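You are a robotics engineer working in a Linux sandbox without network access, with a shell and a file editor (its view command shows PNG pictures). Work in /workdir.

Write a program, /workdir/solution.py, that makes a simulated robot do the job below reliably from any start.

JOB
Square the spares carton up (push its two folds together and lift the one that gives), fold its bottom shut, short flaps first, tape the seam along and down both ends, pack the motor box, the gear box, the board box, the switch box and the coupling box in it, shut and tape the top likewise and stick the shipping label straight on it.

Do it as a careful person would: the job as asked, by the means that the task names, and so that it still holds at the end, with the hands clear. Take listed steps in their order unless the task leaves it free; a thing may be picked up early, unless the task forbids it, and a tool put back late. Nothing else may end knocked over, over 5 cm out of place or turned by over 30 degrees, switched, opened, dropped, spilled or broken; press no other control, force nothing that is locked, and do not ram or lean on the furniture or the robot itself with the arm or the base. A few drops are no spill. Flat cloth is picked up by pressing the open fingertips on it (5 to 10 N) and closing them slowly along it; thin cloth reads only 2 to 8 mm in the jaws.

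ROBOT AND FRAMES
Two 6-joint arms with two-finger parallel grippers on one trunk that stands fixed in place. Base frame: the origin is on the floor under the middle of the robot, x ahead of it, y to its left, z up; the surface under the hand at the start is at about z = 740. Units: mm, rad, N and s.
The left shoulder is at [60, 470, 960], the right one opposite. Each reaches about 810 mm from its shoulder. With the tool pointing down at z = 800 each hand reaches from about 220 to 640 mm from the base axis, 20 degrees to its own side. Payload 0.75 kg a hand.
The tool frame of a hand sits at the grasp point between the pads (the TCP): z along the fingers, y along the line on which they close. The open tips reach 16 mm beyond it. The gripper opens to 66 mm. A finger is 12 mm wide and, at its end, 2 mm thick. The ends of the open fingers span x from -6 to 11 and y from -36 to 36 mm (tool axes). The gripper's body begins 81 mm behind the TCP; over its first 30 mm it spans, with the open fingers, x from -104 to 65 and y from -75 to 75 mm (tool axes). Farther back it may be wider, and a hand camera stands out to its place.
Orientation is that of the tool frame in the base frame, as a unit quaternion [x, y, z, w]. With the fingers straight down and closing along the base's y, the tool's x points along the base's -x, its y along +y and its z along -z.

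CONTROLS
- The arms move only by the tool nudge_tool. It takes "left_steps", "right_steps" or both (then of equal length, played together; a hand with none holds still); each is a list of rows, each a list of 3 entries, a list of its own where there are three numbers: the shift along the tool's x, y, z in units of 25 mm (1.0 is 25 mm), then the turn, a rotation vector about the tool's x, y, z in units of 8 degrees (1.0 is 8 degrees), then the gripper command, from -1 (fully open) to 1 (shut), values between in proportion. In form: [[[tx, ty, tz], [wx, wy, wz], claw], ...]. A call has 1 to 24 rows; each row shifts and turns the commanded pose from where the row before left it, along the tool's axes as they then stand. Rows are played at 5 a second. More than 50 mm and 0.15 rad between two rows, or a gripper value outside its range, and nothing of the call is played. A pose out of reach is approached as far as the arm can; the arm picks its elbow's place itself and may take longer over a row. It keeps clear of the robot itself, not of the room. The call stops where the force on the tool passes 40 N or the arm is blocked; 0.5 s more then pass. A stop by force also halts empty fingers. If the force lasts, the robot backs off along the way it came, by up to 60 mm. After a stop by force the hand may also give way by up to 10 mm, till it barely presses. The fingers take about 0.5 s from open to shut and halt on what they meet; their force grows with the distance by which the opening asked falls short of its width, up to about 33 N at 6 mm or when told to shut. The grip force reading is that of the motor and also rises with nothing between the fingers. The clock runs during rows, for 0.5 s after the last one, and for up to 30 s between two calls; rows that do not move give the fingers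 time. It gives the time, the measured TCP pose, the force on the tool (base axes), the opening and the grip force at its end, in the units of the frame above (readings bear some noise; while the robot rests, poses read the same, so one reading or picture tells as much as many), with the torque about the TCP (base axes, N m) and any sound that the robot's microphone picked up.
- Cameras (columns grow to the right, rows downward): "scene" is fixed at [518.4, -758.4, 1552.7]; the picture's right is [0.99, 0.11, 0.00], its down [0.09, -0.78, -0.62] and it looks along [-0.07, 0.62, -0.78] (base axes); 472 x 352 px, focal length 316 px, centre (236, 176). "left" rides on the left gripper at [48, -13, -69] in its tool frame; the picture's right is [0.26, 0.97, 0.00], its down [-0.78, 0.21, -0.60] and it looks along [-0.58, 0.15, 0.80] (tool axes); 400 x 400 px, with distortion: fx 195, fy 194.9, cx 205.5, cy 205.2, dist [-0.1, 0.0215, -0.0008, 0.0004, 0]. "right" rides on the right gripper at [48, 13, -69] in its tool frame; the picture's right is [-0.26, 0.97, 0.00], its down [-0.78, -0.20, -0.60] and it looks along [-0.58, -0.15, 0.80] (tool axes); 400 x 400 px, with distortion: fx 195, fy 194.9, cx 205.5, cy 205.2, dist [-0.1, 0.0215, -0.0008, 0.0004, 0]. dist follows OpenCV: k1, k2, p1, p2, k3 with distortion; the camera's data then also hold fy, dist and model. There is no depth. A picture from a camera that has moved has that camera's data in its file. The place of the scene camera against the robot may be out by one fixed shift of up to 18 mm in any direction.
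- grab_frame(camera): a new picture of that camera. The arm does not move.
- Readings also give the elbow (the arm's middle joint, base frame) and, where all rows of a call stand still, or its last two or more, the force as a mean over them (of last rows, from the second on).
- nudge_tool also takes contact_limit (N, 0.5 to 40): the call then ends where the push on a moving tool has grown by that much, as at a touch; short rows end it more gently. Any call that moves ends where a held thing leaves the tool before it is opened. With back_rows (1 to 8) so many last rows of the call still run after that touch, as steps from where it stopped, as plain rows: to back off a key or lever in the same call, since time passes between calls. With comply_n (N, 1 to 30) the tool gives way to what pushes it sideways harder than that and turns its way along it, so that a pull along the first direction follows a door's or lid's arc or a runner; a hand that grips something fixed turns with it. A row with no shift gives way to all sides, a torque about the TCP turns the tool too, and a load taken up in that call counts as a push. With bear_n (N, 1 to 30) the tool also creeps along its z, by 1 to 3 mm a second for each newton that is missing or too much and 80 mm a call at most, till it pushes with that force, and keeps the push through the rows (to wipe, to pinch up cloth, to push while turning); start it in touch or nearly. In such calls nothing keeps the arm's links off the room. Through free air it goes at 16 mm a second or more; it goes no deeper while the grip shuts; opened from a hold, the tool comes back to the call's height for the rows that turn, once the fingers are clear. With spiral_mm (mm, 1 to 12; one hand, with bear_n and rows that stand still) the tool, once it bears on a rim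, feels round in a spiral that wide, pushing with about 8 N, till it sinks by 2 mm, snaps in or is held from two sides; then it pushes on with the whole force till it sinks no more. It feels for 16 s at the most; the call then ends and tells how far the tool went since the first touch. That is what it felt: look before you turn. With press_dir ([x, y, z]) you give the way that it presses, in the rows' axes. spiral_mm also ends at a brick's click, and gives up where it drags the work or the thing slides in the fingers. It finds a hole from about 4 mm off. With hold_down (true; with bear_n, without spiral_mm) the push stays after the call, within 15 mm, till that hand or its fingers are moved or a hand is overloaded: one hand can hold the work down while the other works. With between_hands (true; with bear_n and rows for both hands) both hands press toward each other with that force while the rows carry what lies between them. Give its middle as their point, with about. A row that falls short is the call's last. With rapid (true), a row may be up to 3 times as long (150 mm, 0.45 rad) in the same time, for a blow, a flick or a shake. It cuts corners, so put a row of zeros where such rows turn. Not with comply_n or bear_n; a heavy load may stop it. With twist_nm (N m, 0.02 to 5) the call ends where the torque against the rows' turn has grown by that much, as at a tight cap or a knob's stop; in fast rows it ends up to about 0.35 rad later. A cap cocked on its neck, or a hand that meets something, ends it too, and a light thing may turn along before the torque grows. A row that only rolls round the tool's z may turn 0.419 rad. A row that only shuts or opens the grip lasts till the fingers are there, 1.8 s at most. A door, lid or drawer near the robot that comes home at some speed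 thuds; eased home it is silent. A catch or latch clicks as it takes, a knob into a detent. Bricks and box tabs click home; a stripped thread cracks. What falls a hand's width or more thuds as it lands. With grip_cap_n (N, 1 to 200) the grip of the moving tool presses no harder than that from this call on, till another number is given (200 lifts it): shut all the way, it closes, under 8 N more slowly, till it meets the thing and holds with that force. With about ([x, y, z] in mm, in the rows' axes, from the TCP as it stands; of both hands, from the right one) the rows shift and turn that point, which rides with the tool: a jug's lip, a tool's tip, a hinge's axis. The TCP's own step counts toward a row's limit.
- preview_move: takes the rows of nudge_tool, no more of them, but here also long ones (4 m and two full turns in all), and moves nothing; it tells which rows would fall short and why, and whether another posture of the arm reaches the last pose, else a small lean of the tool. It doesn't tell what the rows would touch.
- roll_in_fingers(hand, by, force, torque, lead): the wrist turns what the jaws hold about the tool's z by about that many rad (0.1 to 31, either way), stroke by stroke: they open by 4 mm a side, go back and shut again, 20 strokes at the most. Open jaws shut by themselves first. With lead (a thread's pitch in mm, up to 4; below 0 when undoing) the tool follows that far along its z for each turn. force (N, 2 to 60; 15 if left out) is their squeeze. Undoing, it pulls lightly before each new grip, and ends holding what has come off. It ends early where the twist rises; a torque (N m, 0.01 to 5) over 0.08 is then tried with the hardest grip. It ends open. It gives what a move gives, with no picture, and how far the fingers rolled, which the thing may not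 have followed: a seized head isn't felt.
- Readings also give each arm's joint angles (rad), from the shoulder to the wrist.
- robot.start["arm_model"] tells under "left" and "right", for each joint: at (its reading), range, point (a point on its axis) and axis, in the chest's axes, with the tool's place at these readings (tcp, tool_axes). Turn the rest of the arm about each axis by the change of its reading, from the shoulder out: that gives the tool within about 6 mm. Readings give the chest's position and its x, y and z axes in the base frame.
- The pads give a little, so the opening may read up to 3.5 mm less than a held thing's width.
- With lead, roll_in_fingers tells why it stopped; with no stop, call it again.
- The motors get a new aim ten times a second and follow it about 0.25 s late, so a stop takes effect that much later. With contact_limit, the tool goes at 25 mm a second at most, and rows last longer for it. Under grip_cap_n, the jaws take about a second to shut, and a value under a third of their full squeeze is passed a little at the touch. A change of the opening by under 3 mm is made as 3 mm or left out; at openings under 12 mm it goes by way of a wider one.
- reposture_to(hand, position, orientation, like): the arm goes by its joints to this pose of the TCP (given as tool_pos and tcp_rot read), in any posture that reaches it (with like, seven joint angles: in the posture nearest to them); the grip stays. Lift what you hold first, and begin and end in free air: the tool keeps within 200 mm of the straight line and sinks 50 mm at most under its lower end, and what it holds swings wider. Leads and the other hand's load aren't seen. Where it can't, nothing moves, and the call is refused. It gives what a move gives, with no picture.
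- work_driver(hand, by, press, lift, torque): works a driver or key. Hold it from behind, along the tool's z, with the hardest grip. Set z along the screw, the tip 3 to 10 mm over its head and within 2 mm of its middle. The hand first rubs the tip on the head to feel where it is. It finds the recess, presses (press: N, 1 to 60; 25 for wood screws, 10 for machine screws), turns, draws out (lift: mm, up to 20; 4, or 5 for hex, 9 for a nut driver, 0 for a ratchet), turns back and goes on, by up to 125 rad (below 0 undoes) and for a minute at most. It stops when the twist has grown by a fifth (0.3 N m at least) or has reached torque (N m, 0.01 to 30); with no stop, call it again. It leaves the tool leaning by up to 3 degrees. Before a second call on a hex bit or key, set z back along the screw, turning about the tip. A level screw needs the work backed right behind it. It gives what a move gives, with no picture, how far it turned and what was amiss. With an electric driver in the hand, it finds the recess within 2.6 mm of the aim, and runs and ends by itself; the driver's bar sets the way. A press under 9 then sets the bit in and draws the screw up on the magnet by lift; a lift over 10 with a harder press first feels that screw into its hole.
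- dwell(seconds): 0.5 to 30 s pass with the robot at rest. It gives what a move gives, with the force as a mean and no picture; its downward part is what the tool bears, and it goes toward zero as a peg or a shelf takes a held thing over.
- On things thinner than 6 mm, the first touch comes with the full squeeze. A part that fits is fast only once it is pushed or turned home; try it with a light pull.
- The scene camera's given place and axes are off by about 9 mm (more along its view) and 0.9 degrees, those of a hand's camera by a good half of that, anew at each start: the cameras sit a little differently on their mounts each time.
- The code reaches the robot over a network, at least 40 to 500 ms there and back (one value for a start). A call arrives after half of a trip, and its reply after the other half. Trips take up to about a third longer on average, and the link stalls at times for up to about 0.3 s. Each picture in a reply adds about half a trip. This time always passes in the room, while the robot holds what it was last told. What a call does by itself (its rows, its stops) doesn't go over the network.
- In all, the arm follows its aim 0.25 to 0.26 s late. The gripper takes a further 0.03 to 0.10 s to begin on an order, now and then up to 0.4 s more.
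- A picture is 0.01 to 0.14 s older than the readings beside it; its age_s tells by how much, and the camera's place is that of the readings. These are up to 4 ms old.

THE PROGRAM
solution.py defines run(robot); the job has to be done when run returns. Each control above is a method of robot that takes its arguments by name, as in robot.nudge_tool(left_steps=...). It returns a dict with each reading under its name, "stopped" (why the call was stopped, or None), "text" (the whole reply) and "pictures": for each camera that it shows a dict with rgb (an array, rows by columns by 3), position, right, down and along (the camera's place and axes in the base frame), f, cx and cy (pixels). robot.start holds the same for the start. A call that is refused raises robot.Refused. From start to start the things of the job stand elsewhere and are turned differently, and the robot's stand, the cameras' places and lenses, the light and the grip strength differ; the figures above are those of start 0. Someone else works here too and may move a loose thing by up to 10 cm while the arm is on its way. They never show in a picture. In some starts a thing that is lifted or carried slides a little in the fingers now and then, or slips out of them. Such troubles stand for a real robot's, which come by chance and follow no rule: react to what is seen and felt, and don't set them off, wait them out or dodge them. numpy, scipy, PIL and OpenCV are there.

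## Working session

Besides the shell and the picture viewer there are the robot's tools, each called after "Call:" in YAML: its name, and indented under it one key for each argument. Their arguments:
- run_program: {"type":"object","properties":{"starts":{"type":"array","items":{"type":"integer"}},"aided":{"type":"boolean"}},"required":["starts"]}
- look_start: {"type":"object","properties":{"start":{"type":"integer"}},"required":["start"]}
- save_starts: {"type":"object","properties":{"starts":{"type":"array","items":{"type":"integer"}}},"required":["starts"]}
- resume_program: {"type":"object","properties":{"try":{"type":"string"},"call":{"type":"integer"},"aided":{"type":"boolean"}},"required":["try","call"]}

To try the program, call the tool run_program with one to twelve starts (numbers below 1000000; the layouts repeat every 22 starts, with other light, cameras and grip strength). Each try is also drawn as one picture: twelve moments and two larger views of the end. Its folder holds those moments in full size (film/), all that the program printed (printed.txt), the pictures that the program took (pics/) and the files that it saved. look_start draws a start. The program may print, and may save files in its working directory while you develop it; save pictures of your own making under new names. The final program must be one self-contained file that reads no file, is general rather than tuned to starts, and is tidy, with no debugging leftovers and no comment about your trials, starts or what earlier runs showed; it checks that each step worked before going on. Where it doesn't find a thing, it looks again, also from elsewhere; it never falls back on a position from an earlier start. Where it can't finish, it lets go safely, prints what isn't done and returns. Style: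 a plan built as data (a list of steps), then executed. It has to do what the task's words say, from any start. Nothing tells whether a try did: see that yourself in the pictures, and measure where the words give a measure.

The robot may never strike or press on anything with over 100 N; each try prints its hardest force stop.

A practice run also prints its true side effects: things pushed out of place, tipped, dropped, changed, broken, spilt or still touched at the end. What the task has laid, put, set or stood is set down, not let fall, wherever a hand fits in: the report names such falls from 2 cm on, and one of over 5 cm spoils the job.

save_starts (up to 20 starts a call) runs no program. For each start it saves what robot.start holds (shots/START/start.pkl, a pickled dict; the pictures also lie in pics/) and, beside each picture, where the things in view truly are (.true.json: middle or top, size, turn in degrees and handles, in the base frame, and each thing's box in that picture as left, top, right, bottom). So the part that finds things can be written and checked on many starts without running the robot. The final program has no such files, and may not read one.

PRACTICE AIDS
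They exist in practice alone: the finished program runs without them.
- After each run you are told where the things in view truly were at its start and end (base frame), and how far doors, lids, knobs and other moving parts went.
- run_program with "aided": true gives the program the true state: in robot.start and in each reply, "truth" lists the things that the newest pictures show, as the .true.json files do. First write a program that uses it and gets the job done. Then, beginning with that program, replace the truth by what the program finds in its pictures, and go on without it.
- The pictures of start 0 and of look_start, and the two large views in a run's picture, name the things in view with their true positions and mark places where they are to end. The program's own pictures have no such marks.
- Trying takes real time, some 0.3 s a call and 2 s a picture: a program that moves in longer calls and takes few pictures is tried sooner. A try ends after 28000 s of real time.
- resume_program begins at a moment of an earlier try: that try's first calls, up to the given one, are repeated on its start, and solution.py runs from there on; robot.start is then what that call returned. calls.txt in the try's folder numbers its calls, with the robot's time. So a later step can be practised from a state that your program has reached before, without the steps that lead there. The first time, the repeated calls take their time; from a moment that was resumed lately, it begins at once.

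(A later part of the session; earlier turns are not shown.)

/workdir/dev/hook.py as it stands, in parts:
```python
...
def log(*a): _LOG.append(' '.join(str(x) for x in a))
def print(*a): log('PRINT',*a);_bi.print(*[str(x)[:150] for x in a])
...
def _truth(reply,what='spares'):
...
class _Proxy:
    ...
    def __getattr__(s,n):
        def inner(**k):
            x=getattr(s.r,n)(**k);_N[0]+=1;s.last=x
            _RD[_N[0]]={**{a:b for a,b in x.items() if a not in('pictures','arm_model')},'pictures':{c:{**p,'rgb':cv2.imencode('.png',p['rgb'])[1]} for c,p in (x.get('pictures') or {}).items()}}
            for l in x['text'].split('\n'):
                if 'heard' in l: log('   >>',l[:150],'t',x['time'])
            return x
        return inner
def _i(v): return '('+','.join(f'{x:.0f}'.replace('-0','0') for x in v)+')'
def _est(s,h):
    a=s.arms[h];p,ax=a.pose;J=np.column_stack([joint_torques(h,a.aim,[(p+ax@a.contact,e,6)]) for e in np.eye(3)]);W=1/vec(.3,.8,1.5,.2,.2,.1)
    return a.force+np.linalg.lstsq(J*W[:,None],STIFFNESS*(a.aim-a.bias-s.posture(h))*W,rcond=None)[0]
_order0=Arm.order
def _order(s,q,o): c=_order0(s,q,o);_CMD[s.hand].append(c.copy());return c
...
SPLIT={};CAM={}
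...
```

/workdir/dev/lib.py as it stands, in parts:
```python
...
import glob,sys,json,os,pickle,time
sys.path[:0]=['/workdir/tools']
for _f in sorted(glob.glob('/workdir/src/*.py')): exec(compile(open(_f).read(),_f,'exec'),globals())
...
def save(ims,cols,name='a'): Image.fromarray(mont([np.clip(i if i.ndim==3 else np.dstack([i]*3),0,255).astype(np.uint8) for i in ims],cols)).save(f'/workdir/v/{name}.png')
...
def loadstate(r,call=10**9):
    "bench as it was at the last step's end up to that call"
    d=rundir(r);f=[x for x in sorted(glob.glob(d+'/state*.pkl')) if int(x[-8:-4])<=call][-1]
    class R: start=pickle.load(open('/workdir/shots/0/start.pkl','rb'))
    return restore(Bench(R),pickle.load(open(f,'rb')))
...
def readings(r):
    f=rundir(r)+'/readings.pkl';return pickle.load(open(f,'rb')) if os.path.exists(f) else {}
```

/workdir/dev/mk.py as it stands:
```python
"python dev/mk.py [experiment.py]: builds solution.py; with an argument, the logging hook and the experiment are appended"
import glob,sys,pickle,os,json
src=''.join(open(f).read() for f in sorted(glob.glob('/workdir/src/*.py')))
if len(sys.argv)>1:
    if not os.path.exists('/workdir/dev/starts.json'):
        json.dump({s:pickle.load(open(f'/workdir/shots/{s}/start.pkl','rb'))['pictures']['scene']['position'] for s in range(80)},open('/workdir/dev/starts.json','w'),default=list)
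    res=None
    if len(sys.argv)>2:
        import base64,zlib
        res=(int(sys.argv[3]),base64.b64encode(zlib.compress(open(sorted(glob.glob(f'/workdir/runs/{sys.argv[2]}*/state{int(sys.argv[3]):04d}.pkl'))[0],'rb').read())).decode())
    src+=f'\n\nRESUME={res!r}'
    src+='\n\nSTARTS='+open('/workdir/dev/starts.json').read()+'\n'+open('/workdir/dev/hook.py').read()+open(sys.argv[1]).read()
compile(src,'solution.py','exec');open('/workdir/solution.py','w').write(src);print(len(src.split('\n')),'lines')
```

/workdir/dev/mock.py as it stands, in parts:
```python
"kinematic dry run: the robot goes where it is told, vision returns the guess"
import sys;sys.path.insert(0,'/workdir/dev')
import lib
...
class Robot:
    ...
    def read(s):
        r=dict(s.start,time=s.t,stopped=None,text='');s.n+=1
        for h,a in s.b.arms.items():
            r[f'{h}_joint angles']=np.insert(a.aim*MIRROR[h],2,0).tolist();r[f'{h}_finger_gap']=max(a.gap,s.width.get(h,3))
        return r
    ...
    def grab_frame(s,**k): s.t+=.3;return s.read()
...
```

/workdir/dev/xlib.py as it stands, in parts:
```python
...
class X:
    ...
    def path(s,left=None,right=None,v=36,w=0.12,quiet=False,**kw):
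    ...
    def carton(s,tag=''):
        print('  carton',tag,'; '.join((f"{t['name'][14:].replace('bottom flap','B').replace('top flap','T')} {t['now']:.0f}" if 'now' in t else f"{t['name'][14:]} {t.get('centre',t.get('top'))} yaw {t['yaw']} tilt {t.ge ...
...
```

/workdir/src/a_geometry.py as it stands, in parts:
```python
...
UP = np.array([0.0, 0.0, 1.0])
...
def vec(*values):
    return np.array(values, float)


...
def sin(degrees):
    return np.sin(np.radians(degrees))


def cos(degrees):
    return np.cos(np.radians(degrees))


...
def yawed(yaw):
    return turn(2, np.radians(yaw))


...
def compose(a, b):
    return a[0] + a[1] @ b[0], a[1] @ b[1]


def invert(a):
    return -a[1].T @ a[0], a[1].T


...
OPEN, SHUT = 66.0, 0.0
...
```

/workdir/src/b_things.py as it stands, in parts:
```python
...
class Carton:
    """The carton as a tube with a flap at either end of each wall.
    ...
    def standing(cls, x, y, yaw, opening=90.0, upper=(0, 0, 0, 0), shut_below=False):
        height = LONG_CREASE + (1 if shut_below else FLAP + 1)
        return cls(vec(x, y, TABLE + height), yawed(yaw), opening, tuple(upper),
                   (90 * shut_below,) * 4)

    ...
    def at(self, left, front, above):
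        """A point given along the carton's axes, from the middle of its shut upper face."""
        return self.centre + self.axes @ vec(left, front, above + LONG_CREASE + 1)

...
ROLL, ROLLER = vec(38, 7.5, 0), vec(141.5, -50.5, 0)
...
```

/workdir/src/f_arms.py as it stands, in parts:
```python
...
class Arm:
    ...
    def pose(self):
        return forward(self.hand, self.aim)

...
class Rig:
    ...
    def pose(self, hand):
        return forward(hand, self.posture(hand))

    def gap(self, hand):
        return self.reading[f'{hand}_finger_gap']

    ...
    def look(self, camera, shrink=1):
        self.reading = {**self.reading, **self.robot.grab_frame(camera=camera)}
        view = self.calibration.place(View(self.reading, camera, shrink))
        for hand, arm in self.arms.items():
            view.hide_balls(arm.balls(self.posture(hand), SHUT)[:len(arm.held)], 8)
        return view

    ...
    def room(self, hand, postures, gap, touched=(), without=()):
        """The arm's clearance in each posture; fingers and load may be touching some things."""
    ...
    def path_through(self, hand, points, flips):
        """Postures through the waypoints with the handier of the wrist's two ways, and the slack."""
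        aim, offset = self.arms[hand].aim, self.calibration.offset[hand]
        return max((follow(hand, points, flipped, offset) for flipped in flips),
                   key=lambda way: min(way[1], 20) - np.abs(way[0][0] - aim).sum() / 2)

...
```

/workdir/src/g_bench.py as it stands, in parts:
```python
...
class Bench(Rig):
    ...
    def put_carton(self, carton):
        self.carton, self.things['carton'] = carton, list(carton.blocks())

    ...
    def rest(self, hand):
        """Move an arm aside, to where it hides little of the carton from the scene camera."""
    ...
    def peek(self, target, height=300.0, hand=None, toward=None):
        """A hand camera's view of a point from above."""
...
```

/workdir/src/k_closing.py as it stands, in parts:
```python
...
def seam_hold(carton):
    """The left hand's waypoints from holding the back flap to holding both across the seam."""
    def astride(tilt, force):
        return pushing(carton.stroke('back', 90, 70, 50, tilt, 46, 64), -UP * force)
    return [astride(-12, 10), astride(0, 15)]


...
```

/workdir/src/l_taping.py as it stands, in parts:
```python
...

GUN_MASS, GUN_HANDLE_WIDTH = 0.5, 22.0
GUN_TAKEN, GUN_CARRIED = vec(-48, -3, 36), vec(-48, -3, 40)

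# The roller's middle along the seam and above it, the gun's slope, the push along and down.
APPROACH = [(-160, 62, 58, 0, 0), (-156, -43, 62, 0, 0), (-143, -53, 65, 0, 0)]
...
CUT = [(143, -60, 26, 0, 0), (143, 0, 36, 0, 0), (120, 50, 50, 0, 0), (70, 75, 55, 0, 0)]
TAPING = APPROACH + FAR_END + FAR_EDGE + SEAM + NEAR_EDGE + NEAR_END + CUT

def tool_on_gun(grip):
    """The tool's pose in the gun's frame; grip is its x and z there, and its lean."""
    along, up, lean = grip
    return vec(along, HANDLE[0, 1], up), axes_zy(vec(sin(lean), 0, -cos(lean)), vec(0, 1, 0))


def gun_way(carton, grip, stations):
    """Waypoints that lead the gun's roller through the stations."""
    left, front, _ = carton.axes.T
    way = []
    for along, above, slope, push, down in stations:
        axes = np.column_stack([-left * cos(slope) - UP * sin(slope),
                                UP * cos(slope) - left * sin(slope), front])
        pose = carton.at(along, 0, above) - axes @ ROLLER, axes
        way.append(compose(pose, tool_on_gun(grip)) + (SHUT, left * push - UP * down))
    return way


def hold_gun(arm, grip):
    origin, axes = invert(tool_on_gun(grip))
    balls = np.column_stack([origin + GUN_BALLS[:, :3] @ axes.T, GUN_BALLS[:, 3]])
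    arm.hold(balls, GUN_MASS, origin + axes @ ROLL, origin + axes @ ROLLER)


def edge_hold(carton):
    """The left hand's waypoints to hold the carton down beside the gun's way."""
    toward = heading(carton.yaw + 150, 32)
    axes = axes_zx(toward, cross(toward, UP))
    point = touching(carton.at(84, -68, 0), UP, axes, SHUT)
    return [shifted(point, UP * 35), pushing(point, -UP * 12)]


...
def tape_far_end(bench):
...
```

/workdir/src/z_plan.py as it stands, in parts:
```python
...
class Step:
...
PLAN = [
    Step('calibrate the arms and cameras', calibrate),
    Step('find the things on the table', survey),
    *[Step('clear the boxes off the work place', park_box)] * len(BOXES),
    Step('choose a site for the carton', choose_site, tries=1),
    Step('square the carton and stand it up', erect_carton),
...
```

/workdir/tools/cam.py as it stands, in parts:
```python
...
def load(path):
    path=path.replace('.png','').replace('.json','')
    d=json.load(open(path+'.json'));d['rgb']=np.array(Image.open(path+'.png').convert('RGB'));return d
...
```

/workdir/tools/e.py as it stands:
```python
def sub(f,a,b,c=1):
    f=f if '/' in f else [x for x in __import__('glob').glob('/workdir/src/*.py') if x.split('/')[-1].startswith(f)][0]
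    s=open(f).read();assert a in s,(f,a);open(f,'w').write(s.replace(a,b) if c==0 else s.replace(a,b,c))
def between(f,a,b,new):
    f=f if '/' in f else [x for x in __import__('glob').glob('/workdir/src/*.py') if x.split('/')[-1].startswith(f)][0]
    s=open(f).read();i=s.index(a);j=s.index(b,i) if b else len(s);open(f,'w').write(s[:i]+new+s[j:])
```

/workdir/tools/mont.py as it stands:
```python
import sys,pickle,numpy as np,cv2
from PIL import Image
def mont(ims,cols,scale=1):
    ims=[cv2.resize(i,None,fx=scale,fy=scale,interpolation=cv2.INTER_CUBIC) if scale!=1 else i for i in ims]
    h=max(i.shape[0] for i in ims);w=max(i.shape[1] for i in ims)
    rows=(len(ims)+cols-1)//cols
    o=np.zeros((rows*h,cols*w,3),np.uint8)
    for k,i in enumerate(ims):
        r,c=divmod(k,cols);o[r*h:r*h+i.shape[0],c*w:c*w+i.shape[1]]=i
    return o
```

View /workdir/v/a.png

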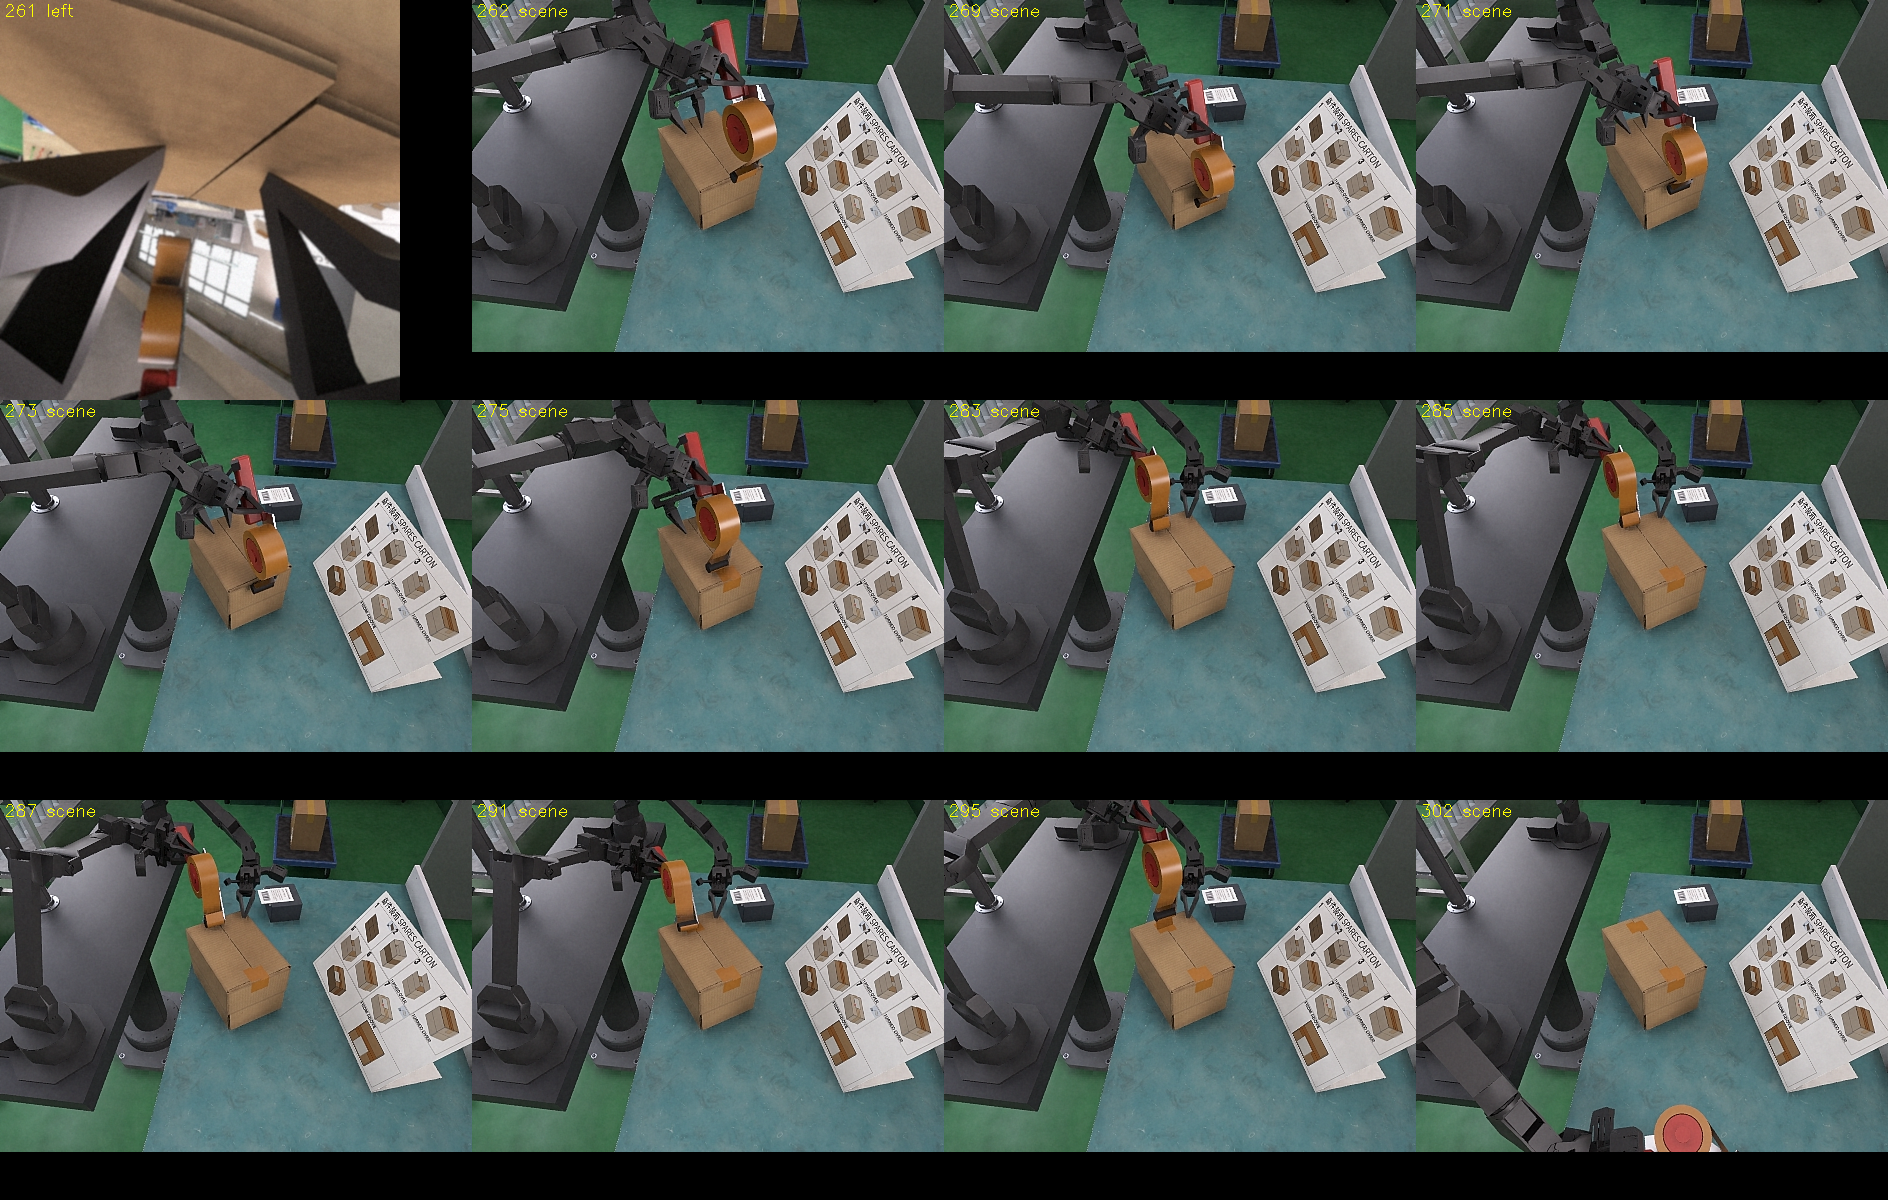

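```bash
cd /workdir && cat > dev/x6.py <<'E'
SPLIT.update(tape_far_end=1,tape_seam=1,tape_near_end=1)
def back_off(b): pass
_snap0=snap
def gunline(s,T):
    t=T.get('red tape gun');A=s.carton.axes
    if not t or s.gun_grip is None: return ''
    k=T.get('spares carton inside');o=s.carton.at(0,0,0)
    if k: o=vec(*k['top'][:2],o[2])
    c,h=(vec(*t['centre'])-o)@A,(vec(*t['handles'][0])-o)@A;d=h-c
    psi=np.degrees(np.arctan2(d[2],d[0]))+10.3;gx=-vec(cos(psi),0,sin(psi));gy=vec(-sin(psi),0,cos(psi))
    r=c+gx*141.5-gy*50.5;r[1]=c[1]-d[1]*1.5
    g=compose(s.pose('right'),invert(tool_on_gun(s.gun_grip)));m=-g[1][:,0]@A;a=-compose(s.arms['right'].pose,invert(tool_on_gun(s.gun_grip)))[1][:,0]@A
    return f"true roller {_i(r)} psi {psi:.0f} | model {_i((g[0]+g[1]@ROLLER-o)@A)} psi {np.degrees(np.arctan2(m[2],m[0])):.0f} aim psi {np.degrees(np.arctan2(a[2],a[0])):.0f} est {_est(s,'right')@A} gap {s.gap('right')}"
def snap(s,what='spares',camera='scene'):
    x=s.robot.grab_frame(camera='scene');c=_truth(x)
    log(f'    snap {_N[0]}',gunline(s,_TRUTH),'|',c[:28])
def see_held_gun(b): b.look('left');snap(b)
E
cat > /tmp/t33.py <<'E'
import sys;sys.path.insert(0,'/workdir/dev')
from lib import *
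src=open('dev/hook.py').read();exec(src[src.index('def _i(v)'):src.index('_order0=')]);SPLIT={};snap=None;exec(open('dev/x6.py').read())
b=loadstate('087_start0',275);R=readings('087');M={m['n']:m for m in pickle.load(open('runs/087_start0/moves.pkl','rb')) if m['hand']=='right'};T={}
for n,x in R.items():
    b.reading={**b.reading,**x};T.update({t['name']:t for t in x.get('truth') or []})
    if n in M: b.arms['right'].__dict__.update({k:M[n][k] for k in('aim','bias','force','contact')})
    if 'scene' in x['pictures']: print(n,gunline(b,T))
E
python /tmp/t33.py; python - <<'E'
import sys;sys.path.insert(0,'/workdir/dev')
from lib import *
R=readings('087');ims=[]
for n in (266,269,271,273,275,283):
    im=cv2.imdecode(R[n]['pictures']['scene']['rgb'],1);ims.append(cv2.resize(im[50:240,170:320],None,fx=4,fy=4,interpolation=cv2.INTER_CUBIC))
save(ims,3)
E
```

```text
262 true roller (-168,3,70) psi 57 | model (-169,-7,69) psi 57 aim psi 58 est [ 0.3 -0.1 -1.5] gap 21.8
264 true roller (-163,2,-35) psi 61 | model (-164,-9,-34) psi 61 aim psi 62 est [ 0.1 -0.  -2.5] gap 21.8
266 true roller (-152,0,-46) psi 64 | model (-151,-9,-45) psi 64 aim psi 65 est [ 0.3  0.4 -2.3] gap 21.8
269 true roller (-150,14,-53) psi 63 | model (-134,-4,-56) psi 68 aim psi 65 est [6.3 2.2 1.8] gap 22.7
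271 true roller (-139,5,-13) psi 63 | model (-124,-5,-16) psi 68 aim psi 64 est [5.1 2.6 2.2] gap 22.7
273 true roller (-140,11,-9) psi 60 | model (-123,8,-11) psi 65 aim psi 62 est [4.5 2.1 0. ] gap 22.7
275 true roller (-79,9,12) psi 49 | model (-47,2,-2) psi 60 aim psi 58 est [ 0.3  0.2 -6.4] gap 24.4
277 true roller (-79,8,12) psi 49 | model (-48,2,0) psi 59 aim psi 58 est [ 0.4  0.1 -6.6] gap 24.4
279 true roller (-79,8,12) psi 49 | model (-46,1,0) psi 60 aim psi 58 est [ 0.1 -0.1 -7. ] gap 24.4
281 true roller (-77,10,13) psi 50 | model (-46,1,-1) psi 60 aim psi 58 est [ 0.1  0.  -6.4] gap 24.4
283 true roller (78,10,13) psi 34 | model (104,4,-7) psi 44 aim psi 42 est [ 0.   0.5 -4.5] gap 24.1
285 true roller (96,10,11) psi 27 | model (116,4,-8) psi 36 aim psi 34 est [-0.2  0.5 -4.1] gap 23.8
287 true roller (93,10,12) psi 19 | model (101,3,5) psi 23 aim psi 25 est [-0.6  0.7 -3.7] gap 22.1
289 true roller (91,9,12) psi 18 | model (97,3,8) psi 20 aim psi 24 est [-0.4  0.1 -2.5] gap 22.1
291 true roller (76,9,12) psi 5 | model (93,-3,-23) psi 17 aim psi 24 est [-1.5  1.9 -8.1] gap 24.9
293 true roller (114,11,13) psi 29 | model (128,-3,6) psi 34 aim psi 36 est [ 0.3  1.  -3.3] gap 22.4
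295 true roller (52,9,70) psi 52 | model (63,-3,72) psi 54 aim psi 55 est [ 0.1  0.3 -2.5] gap 21.8
297 true roller (53,9,69) psi 52 | model (62,-3,72) psi 54 aim psi 55 est [ 0.3  0.9 -1.6] gap 21.8
302 true roller (-552,54,-117) psi -5 | model (-509,86,-85) psi -1 aim psi -0 est [-2.2 -3.2 -2.6] gap 21.6
```

View /workdir/v/a.png

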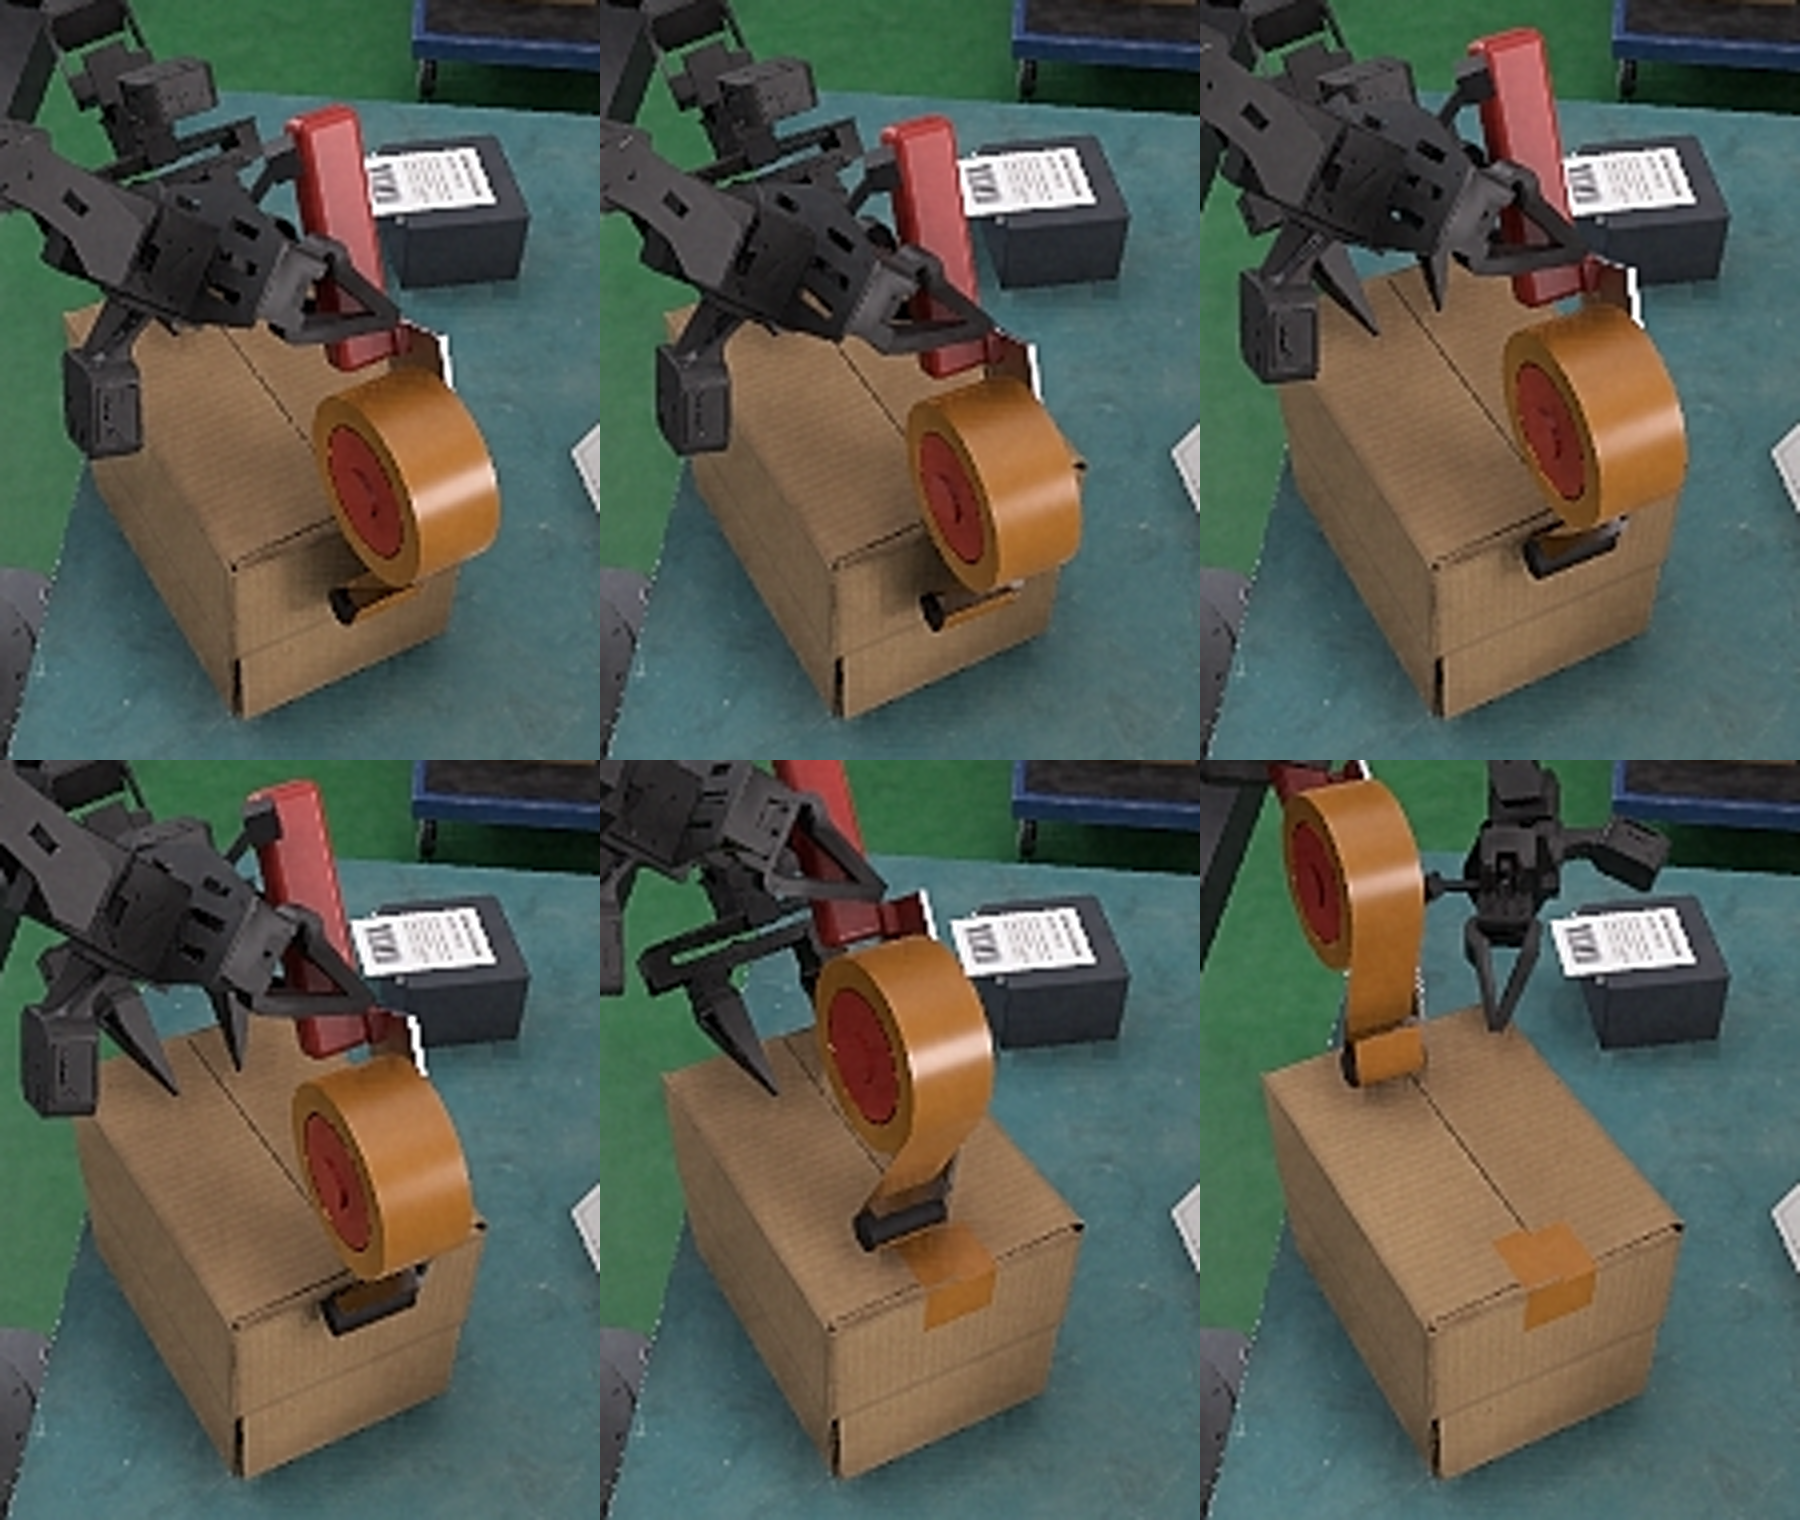

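```bash
cd /workdir && python - <<'E'
import sys;sys.path.insert(0,'/workdir/tools')
from e import *
sub('l_taping',"GUN_MASS, GUN_HANDLE_WIDTH = 0.5, 22.0\nGUN_TAKEN, GUN_CARRIED = vec(-48, -3, 36), vec(-48, -3, 40)","GUN_MASS, GUN_HANDLE_WIDTH = 0.33, 22.0\nGUN_TAKEN, GUN_CARRIED = vec(-48, -3, 36), vec(-48, -3, 41)")
between('l_taping',"# The roller's middle","TAPING = ","""# The roller's middle along the seam and above it, the gun's slope and twist, the push along and down.
APPROACH = [(-165, 62, 62, 10, 0, 0), (-160, -43, 69, 12, 0, 0), (-148, -55, 72, 12, 0, 0)]
FAR_END = [(-131, -55, 72, 12, 6.5, 0), (-131, -10, 72, 12, 6, 0)]
FAR_EDGE = [(-131, 10, 72, 12, 4.5, 0), (-122, 14, 72, 12, 0.5, 2), (-118, 9, 72, 10, 0, 8),
            (-50, 9, 70, 2, 0, 8)]
SEAM = [(30, 9, 66, 0, 0, 8), (100, 8, 58, 0, 0, 8), (120, 8, 54, 0, 0, 8)]
NEAR_EDGE = [(138, 6, 45, 0, 0, 4), (140, -18, 12, 0, 0, 0), (130, -20, 10, 0, -6.5, 0)]
NEAR_END = [(130, -60, 10, 0, -6.5, 0)]
CUT = [(148, -60, 16, 0, 0, 0), (148, 10, 36, 0, 0, 0), (110, 70, 52, 0, 0, 0), (50, 80, 58, 0, 0, 0)]
""")
between('l_taping',"    left, front, _ = carton.axes.T\n    way = []","def hold_gun","""    way = []
    for along, above, slope, twist, push, down in stations:
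        left, front, _ = yawed(carton.yaw - twist).T
        axes = np.column_stack([-left * cos(slope) - UP * sin(slope),
                                UP * cos(slope) - left * sin(slope), front])
        pose = carton.at(along, 0, above) - axes @ ROLLER, axes
        way.append(compose(pose, tool_on_gun(grip)) + (SHUT, carton.axes @ vec(push, 0, -down)))
    return way


""")
E
cat > /tmp/t31.py <<'E'
import sys;sys.path.insert(0,'/workdir/dev')
from lib import *
b=loadstate('085_start0');c=b.carton
A=b.arms['right'];L=b.arms['left'];hold_gun(A,GUN_CARRIED);b.things['gun']=[]
for c in (c,Carton.standing(*c.centre[:2],c.yaw,shut_below=True)):
  b.put_carton(c);W=gun_way(c,GUN_CARRIED,TAPING)
  for st,w in zip(TAPING,W):
    L.aim=b.path_through('left',edge_hold(c) if st[0]>-50 else seam_hold(c),(False,))[0][-1];L.gap=0 if st[0]>-50 else 46
    qq,s=b.path_through('right',[w],(True,));print(st,'slack %.0f'%s,'arm %.0f'%b.room('right',qq,0,without=list(b.things))[0],'things %.0f'%b.room('right',qq,0,['carton'],['arm'])[0],qq[0].round(2).tolist())
E
python /tmp/t31.py
```

```text
(-165, 62, 62, 10, 0, 0) slack 78 arm 130 things 117 [0.53, 0.0, 1.47, 2.62, -0.85, 0.04]
(-160, -43, 69, 12, 0, 0) slack 82 arm 104 things 109 [0.45, 0.02, 1.76, 2.6, -0.55, 0.23]
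(-148, -55, 72, 12, 0, 0) slack 71 arm 103 things 114 [0.44, 0.02, 1.79, 2.66, -0.51, 0.21]
(-131, -55, 72, 12, 6.5, 0) slack 79 arm 87 things 117 [0.48, 0.01, 1.8, 2.6, -0.53, 0.3]
(-131, -10, 72, 12, 6, 0) slack 62 arm 103 things 117 [0.48, -0.01, 1.67, 2.7, -0.66, 0.17]
(-131, 10, 72, 12, 4.5, 0) slack 55 arm 113 things 117 [0.48, -0.02, 1.61, 2.73, -0.72, 0.13]
(-122, 14, 72, 12, 0.5, 2) slack 59 arm 108 things 117 [0.51, -0.02, 1.6, 2.71, -0.75, 0.16]
(-118, 9, 72, 10, 0, 8) slack 53 arm 105 things 117 [0.51, -0.03, 1.63, 2.74, -0.71, 0.12]
(-50, 9, 70, 2, 0, 8) slack 68 arm 70 things 117 [0.68, -0.07, 1.69, 2.67, -0.72, 0.17]
(30, 9, 66, 0, 0, 8) slack 119 arm 63 things 117 [0.95, -0.01, 1.64, 2.41, -0.86, 0.45]
(100, 8, 58, 0, 0, 8) slack 114 arm 38 things 116 [1.22, 0.16, 1.48, 2.21, -1.09, 0.62]
(120, 8, 54, 0, 0, 8) slack 99 arm 33 things 115 [1.29, 0.25, 1.39, 2.15, -1.18, 0.63]
(138, 6, 45, 0, 0, 4) slack 79 arm 28 things 112 [1.39, 0.4, 1.27, 2.05, -1.32, 0.62]
(140, -18, 12, 0, 0, 0) slack 48 arm 28 things 85 [1.53, 0.86, 1.05, 1.72, -1.57, 0.5]
(130, -20, 10, 0, -6.5, 0) slack 50 arm 26 things 75 [1.52, 0.86, 1.1, 1.69, -1.57, 0.52]
(130, -60, 10, 0, -6.5, 0) slack 52 arm 31 things 35 [1.52, 0.93, 1.11, 1.69, -1.56, 0.6]
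(148, -60, 16, 0, 0, 0) slack 49 arm 34 things 60 [1.53, 0.89, 1.06, 1.76, -1.54, 0.6]
(148, 10, 36, 0, 0, 0) slack 60 arm 25 things 110 [1.46, 0.54, 1.14, 1.96, -1.43, 0.56]
(110, 70, 52, 0, 0, 0) slack 69 arm 47 things 115 [1.29, 0.25, 1.2, 2.18, -1.3, 0.45]
(50, 80, 58, 0, 0, 0) slack 91 arm 80 things 116 [1.11, 0.08, 1.34, 2.32, -1.15, 0.36]
(-165, 62, 62, 10, 0, 0) slack 95 arm 130 things 111 [0.53, 0.01, 1.74, 2.43, -0.61, 0.29]
(-160, -43, 69, 12, 0, 0) slack 41 arm 104 things 48 [0.45, 0.12, 1.94, 2.2, -0.34, 0.67]
(-148, -55, 72, 12, 0, 0) slack 31 arm 103 things 36 [0.44, 0.12, 1.96, 2.23, -0.29, 0.68]
(-131, -55, 72, 12, 6.5, 0) slack 38 arm 87 things 36 [0.48, 0.11, 1.97, 2.17, -0.33, 0.76]
(-131, -10, 72, 12, 6, 0) slack 57 arm 103 things 81 [0.48, 0.05, 1.89, 2.45, -0.42, 0.46]
(-131, 10, 72, 12, 4.5, 0) slack 68 arm 113 things 101 [0.48, 0.03, 1.85, 2.53, -0.48, 0.37]
(-122, 14, 72, 12, 0.5, 2) slack 73 arm 108 things 105 [0.51, 0.02, 1.84, 2.51, -0.5, 0.4]
(-118, 9, 72, 10, 0, 8) slack 65 arm 105 things 100 [0.51, 0.02, 1.87, 2.54, -0.46, 0.36]
(-50, 9, 70, 2, 0, 8) slack 68 arm 70 things 100 [0.68, -0.02, 1.92, 2.43, -0.48, 0.45]
(30, 9, 66, 0, 0, 8) slack 106 arm 63 things 99 [0.95, 0.04, 1.87, 2.19, -0.67, 0.75]
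(100, 8, 58, 0, 0, 8) slack 155 arm 38 things 99 [1.22, 0.22, 1.69, 2.06, -0.95, 0.89]
(120, 8, 54, 0, 0, 8) slack 137 arm 33 things 99 [1.29, 0.3, 1.6, 2.04, -1.05, 0.89]
(138, 6, 45, 0, 0, 4) slack 110 arm 28 things 97 [1.39, 0.46, 1.45, 1.97, -1.21, 0.86]
(140, -18, 12, 0, 0, 0) slack 36 arm 28 things -1 [1.53, 1.01, 1.06, 1.72, -1.55, 0.66]
(130, -20, 10, 0, -6.5, 0) slack 34 arm 26 things -6 [1.52, 1.02, 1.09, 1.69, -1.55, 0.67]
(130, -60, 10, 0, -6.5, 0) slack 16 arm 31 things -10 [1.52, 1.11, 1.05, 1.69, -1.55, 0.73]
(148, -60, 16, 0, 0, 0) slack 27 arm 34 things -16 [1.53, 1.06, 1.04, 1.75, -1.52, 0.74]
(148, 10, 36, 0, 0, 0) slack 84 arm 25 things 101 [1.46, 0.61, 1.3, 1.91, -1.34, 0.79]
(110, 70, 52, 0, 0, 0) slack 114 arm 47 things 114 [1.29, 0.26, 1.48, 2.1, -1.15, 0.7]
(50, 80, 58, 0, 0, 0) slack 144 arm 80 things 116 [1.11, 0.08, 1.63, 2.2, -0.96, 0.61]
```

```bash
cd /workdir && python - <<'E'
import sys;sys.path.insert(0,'/workdir/tools')
from e import *
between('l_taping',"NEAR_EDGE = ","TAPING = ","""NEAR_EDGE = [(138, 6, 45, 0, 0, 4), (140, -18, 22, 0, 0, 0), (128, -20, 20, 0, -6, 0)]
NEAR_END = [(128, -60, 20, 0, -6, 0)]
CUT = [(146, -60, 24, 0, 0, 0), (146, 10, 36, 0, 0, 0), (110, 70, 52, 0, 0, 0), (50, 80, 58, 0, 0, 0)]
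""")
E
cat >> dev/x6.py <<'E'
PLAN[:]=PLAN[-4:-1]
SEAM=[(-30,9,69,0,0,8),(-28,9,69,0,0,5),(0,9,68,0,0,5),(2,10,68,0,0,3),(30,10,66,0,0,3),(30,18,66,0,0,0),(60,18,63,0,0,0),(60,9,63,0,0,8),(100,8,58,0,0,8),(120,8,54,0,0,8)]
def experiment(start):
    def f(b): b.gun_grip=GUN_CARRIED;hold_gun(b.arms['right'],GUN_CARRIED);tape_far_end(b)
    PLAN[0].action=f
    def g(b): b.look('left');b.rest('left');b.peek(b.carton.at(120,0,-20),150,'left');snap(b)
    PLAN.append(Step('look',g))
E
python dev/mk.py dev/x6.py 087_start0 258
```

```text
2426 lines
```

Call:
resume_program:
  try: "087_start0"
  call: 258
  aided: true

```text
start 0: the program ran to its end; ended at 591 s after 76 calls; force stops 0; side effects: none; picture: runs/088_start0/film.png
truly, at the start (base frame, mm): spares carton middle [420.0, -255.0, 742.0], turned -71.0 degrees; motor box middle [376.0, -40.0, 763.0], turned -94.0 degrees; spares carton inside top [378.0, -269.0, 828.0], turned -71.0 degrees; gear box middle [441.0, 102.0, 756.0], turned 21.0 degrees; board box middle [501.0, -26.0, 751.0], turned -78.0 degrees; switch box middle [379.0, 196.0, 753.0], turned 48.0 degrees; coupling box middle [593.0, -156.0, 755.0], turned 106.0 degrees; shipping label middle [557.0, 163.0, 815.0], turned -75.0 degrees; spares carton left bottom flap middle [323.0, -251.0, 749.0], turned to 0.0 degrees (shut 90.0, open 0.0); spares carton left wall middle [408.0, -221.0, 749.0], turned to 2.0 degrees (shut 90.0, open 0.0); spares carton front bottom flap middle [331.0, -286.0, 742.0], turned to 0.0 degrees (shut 90.0, open 0.0); spares carton left top flap middle [493.0, -192.0, 749.0], turned to 0.0 degrees (shut 90.0, open 0.0); spares carton front top flap middle [508.0, -223.0, 742.0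], turned to 0.0 degrees (shut 90.0, open 0.0); spares carton back bottom flap middle [388.0, -446.0, 752.0], turned to 0.0 degrees (shut 90.0, open 0.0); spares carton back wall middle [476.0, -415.0, 752.0], turned to 178.0 degrees (shut 90.0, open 0.0); label feeder middle [582.0, 169.0, 777.0], turned -75.0 degrees
truly, at the end (base frame, mm): spares carton middle [432.0, -135.0, 876.0], turned -30.0 degrees; motor box middle [370.0, -794.0, 763.0], turned 134.0 degrees; gear box middle [479.0, -904.0, 756.0], turned -46.0 degrees; board box middle [369.0, -915.0, 751.0], turned -145.0 degrees; switch box middle [642.0, -774.0, 753.0], turned -28.0 degrees; coupling box middle [492.0, -776.0, 755.0], turned 145.0 degrees; shipping label middle [557.0, 163.0, 815.0], turned -75.0 degrees; spares carton left bottom flap middle [407.0, -21.0, 925.0], turned to 87.4 degrees (shut 90.0, open 0.0); spares carton front bottom flap middle [449.0, -106.0, 954.0], turned to 51.5 degrees (shut 90.0, open 0.0); spares carton left wall middle [370.0, 1.0, 876.0], turned to 89.9 degrees (shut 90.0, open 0.0); spares carton back bottom flap middle [502.0, -14.0, 954.0], turned to 51.8 degrees (shut 90.0, open 0.0); spares carton right bottom flap middle [544.0, -99.0, 925.0], turned to 87.4 degrees (shut 90.0, open 0.0); spares carton back wall middle [519.0, 15.0, 876.0], turned to 90.1 degrees (shut 90.0, open 0.0); spares carton left top flap middle [369.0, 1.0, 787.0], turned to -1.1 degrees (shut 90.0, open 0.0); spares carton front top flap middle [432.0, -135.0, 783.0], turned to 1.1 degrees (shut 90.0, open 0.0); spares carton right wall middle [581.0, -121.0, 876.0], turned to 89.9 degrees (shut 90.0, open 0.0)
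truly, parts that move: spares carton left bottom flap turns from 90 (shut) to 0 (open) degrees: 0 at the start, 0 to 90 on the way, 87.4 at the end; spares carton left wall turns from 90 (shut) to 0 (open) degrees: 2 at the start, 2 to 92.2 on the way, 89.9 at the end; spares carton front bottom flap turns from 90 (shut) to 0 (open) degrees: 0 at the start, 0 to 90.3 on the way, 51.5 at the end; spares carton left top flap turns from 90 (shut) to 0 (open) degrees: 0 at the start, -1.1 to 0 on the way, -1.1 at the end; spares carton front top flap turns from 90 (shut) to 0 (open) degrees: 0 at the start, -1.8 to 4.1 on the way, 1.1 at the end; spares carton back bottom flap turns from 90 (shut) to 0 (open) degrees: 0 at the start, 0 to 90.3 on the way, 51.8 at the end; spares carton back wall turns from 90 (shut) to 0 (open) degrees: 178 at the start, 87.8 to 178 on the way, 90.1 at the end; spares carton right bottom flap turns from 90 (shut) to 0 (open) degrees: 90 at the start, 87.4 to 90 on the way, 87.4 at the end
done
```

```bash
cd /workdir && dev/p 088 170 | grep -v '^#.*lead_gun'
```

```text
/workdir/runs/088_start0
START -1
resumed; lags [array([-0.2,  0. , -2.4]), array([2.4, 1.6, 2.7])]
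== tape the bottom () call 258 t486
    snap 262 true roller (-170,19,63) psi 62 | model (-171,-6,62) psi 62 aim psi 62 est [0.4 0.4 0.2] gap 21.8 |  [384, -250, 876] y-55.0 t90
    snap 264 true roller (-169,19,63) psi 62 | model (-171,-6,63) psi 62 aim psi 62 est [0.4 0.3 0.1] gap 21.8 |  [384, -250, 876] y-55.0 t90
    snap 266 true roller (-163,22,-41) psi 70 | model (-167,-7,-40) psi 69 aim psi 69 est [ 0.4  0.5 -0.4] gap 21.8 |  [384, -250, 876] y-55.0 t90
    snap 268 true roller (-150,22,-54) psi 73 | model (-155,-6,-54) psi 72 aim psi 72 est [0.7 0.9 0.3] gap 21.8 |  [384, -250, 876] y-55.0 t90
#269 t502 settle:1163 tape_far_end:2126 | r lag(-1,0,-2) r0 g21.8 F(0,0,0) est(-1,0,1) rd13
    snap 271 true roller (-140,0,-60) psi 69 | model (-120,-7,-58) psi 76 aim psi 72 est [4.8 1.3 2.2] gap 22.7 |  [384, -250, 876] y-55.0 t90
    snap 273 true roller (-140,-2,-17) psi 69 | model (-121,-5,-16) psi 75 aim psi 72 est [4.9 2.  3. ] gap 22.7 |  [384, -250, 876] y-55.0 t90
    snap 275 true roller (-135,-5,6) psi 69 | model (-115,-7,8) psi 76 aim psi 72 est [2.  0.5 0.4] gap 22.7 |  [384, -250, 876] y-55.0 t90
    snap 277 true roller (-135,-2,7) psi 69 | model (-120,-3,9) psi 74 aim psi 72 est [ 0.3  1.4 -0.7] gap 22.4 |  [384, -250, 876] y-55.0 t90
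    snap 279 true roller (-142,8,-8) psi 68 | model (-124,12,-7) psi 73 aim psi 72 est [ 0.8 -1.1 -3.4] gap 22.4 |  [384, -250, 876] y-55.0 t90
   >> heard: rip t 516.5
    snap 281 true roller (-140,4,-3) psi 57 | model (-101,16,-10) psi 68 aim psi 70 est [7.9 4.2 4.8] gap 24.4 |  [381, -247, 879] y-55.0 t90
   cpu 0 site [ 452.6 -194.1  119.6]
MARK 281
== tape the bottom () call 281 t516
#282 t519 tape_seam:2133 | l lag(-2,-3,1) r0 g45.9 F(0,0,0) est(0,1,0) rd11
    snap 283 true roller (-141,-4,-13) psi 64 | model (-116,25,-11) psi 71 aim psi 70 est [ 0.7 -0.7 -1.7] gap 22.4 |  [366, -201, 876] y-47.0 t90
#284 t523 tape_seam:2135 | l lag(-6,-6,18) r3 g5.9 F(0,0,0) est(1,1,-5) rd8
    snap 285 true roller (-156,49,-16) psi 66 | model (-135,88,-11) psi 72 aim psi 70 est [-0.2 -0.7 -2. ] gap 22.4 |  [410, -153, 896] y-39.0 t95
#286 t525 tape_seam:2136 | l lag(-12,-7,23) r2 g8.4 F(0,0,-12) est(8,-8,-19) rd37
    snap 287 true roller (-154,38,-16) psi 66 | model (-133,79,-10) psi 72 aim psi 70 est [-0.2 -0.8 -2.3] gap 22.4 |  [405, -157, 876] y-41.0 t90
    snap 289 true roller (-153,39,-13) psi 64 | model (-134,81,-9) psi 69 aim psi 69 est [3.3 1.6 0.9] gap 22.4 |  [405, -157, 876] y-41.0 t90
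    snap 291 true roller (-152,37,-12) psi 63 | model (-133,79,-8) psi 69 aim psi 69 est [3.6 2.6 3.2] gap 22.4 |  [405, -157, 876] y-41.0 t90
    snap 293 true roller (-144,29,4) psi 59 | model (-119,73,4) psi 66 aim psi 68 est [5.2 3.5 1. ] gap 23.0 |  [405, -157, 876] y-41.0 t90
    snap 295 true roller (-142,30,4) psi 59 | model (-117,72,5) psi 67 aim psi 68 est [5.4 4.8 3.8] gap 23.0 |  [405, -157, 876] y-41.0 t90
    snap 297 true roller (-100,28,20) psi 56 | model (-69,69,17) psi 65 aim psi 66 est [ 1.  -0.1 -6.7] gap 23.2 |  [408, -155, 876] y-41.0 t90
    snap 299 true roller (-90,32,20) psi 59 | model (-67,70,20) psi 65 aim psi 66 est [ 0.8  0.7 -2.2] gap 22.7 |  [408, -155, 876] y-41.0 t90
   >> heard: snap t 538.1
    snap 301 true roller (-60,33,23) psi 56 | model (-34,71,21) psi 63 aim psi 63 est [ 0.2 -0.6 -2.1] gap 22.4 |  [408, -155, 876] y-41.0 t90
    snap 303 true roller (-60,36,20) psi 55 | model (-33,74,18) psi 63 aim psi 63 est [ -0.2  -1.9 -12.7] gap 23.0 |  [411, -151, 876] y-41.0 t91
    snap 305 true roller (-35,61,17) psi 47 | model (1,79,5) psi 58 aim psi 58 est [ 1.3 -0.2 -7.1] gap 24.4 |  [412, -151, 876] y-41.0 t91
    snap 307 true roller (-15,70,17) psi 42 | model (23,81,1) psi 54 aim psi 54 est [ 1.1  0.  -6.1] gap 24.9 |  [412, -151, 876] y-41.0 t91
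   cpu 0 site [ 452.6 -194.1  119.6]
MARK 307
== tape the bottom () call 307 t544
    snap 309 true roller (17,86,17) psi 36 | model (44,80,3) psi 45 aim psi 45 est [ 0.3  0.2 -3.7] gap 22.7 |  [412, -151, 876] y-41.0 t91
    snap 312 true roller (24,86,17) psi 13 | model (41,78,-6) psi 21 aim psi 22 est [ 0.3 -0.4 -3.1] gap 22.4 |  [412, -151, 876] y-41.0 t91
    snap 314 true roller (-7,92,12) psi 10 | model (7,82,-7) psi 17 aim psi 20 est [-0.  -0.2 -1.6] gap 22.1 |  [412, -151, 876] y-41.0 t91
    snap 316 true roller (-7,94,13) psi 2 | model (11,76,-26) psi 15 aim psi 20 est [-2.4  1.1 -6.8] gap 24.1 |  [412, -151, 876] y-41.0 t91
    snap 318 true roller (5,95,12) psi 6 | model (26,73,-33) psi 20 aim psi 24 est [ 4.9  2.  -4.4] gap 25.5 |  [412, -151, 876] y-41.0 t91
    snap 320 true roller (37,106,16) psi 31 | model (51,78,10) psi 35 aim psi 36 est [-0.1  0.4 -1.1] gap 21.0 |  [412, -152, 876] y-41.0 t91
    snap 322 true roller (2,108,69) psi 48 | model (16,77,69) psi 52 aim psi 52 est [ 0.2  0.6 -0.9] gap 21.0 |  [412, -152, 876] y-41.0 t91
    snap 324 true roller (-54,107,77) psi 55 | model (-42,77,79) psi 58 aim psi 58 est [ 0.2  0.2 -0.8] gap 21.0 |  [412, -152, 876] y-41.0 t91
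#325 t574 tape_near_end:2144 | l lag(-1,-2,6) r1 g5.6 F(0,0,0) est(1,-1,-1) rd4
    snap 326 true roller (-59,115,77) psi 55 | model (-45,86,78) psi 58 aim psi 58 est [-0.   0.3 -0.6] gap 21.0 |  [421, -147, 888] y-35.0 t90
   cpu 0 site [ 452.6 -194.1  119.6]
MARK 326
== look () call 326 t574
   >> heard: thud t 581.0
    snap 334 true roller (-74,126,77) psi 55 | model (-582,430,161) psi 12 aim psi 14 est [-1.2 -0.6 -2.5] gap 65.8 |  [432, -135, 876] y-30.0 t90
   cpu 0 site [ 452.6 -194.1  119.6]
MARK 334
PRINT done
```

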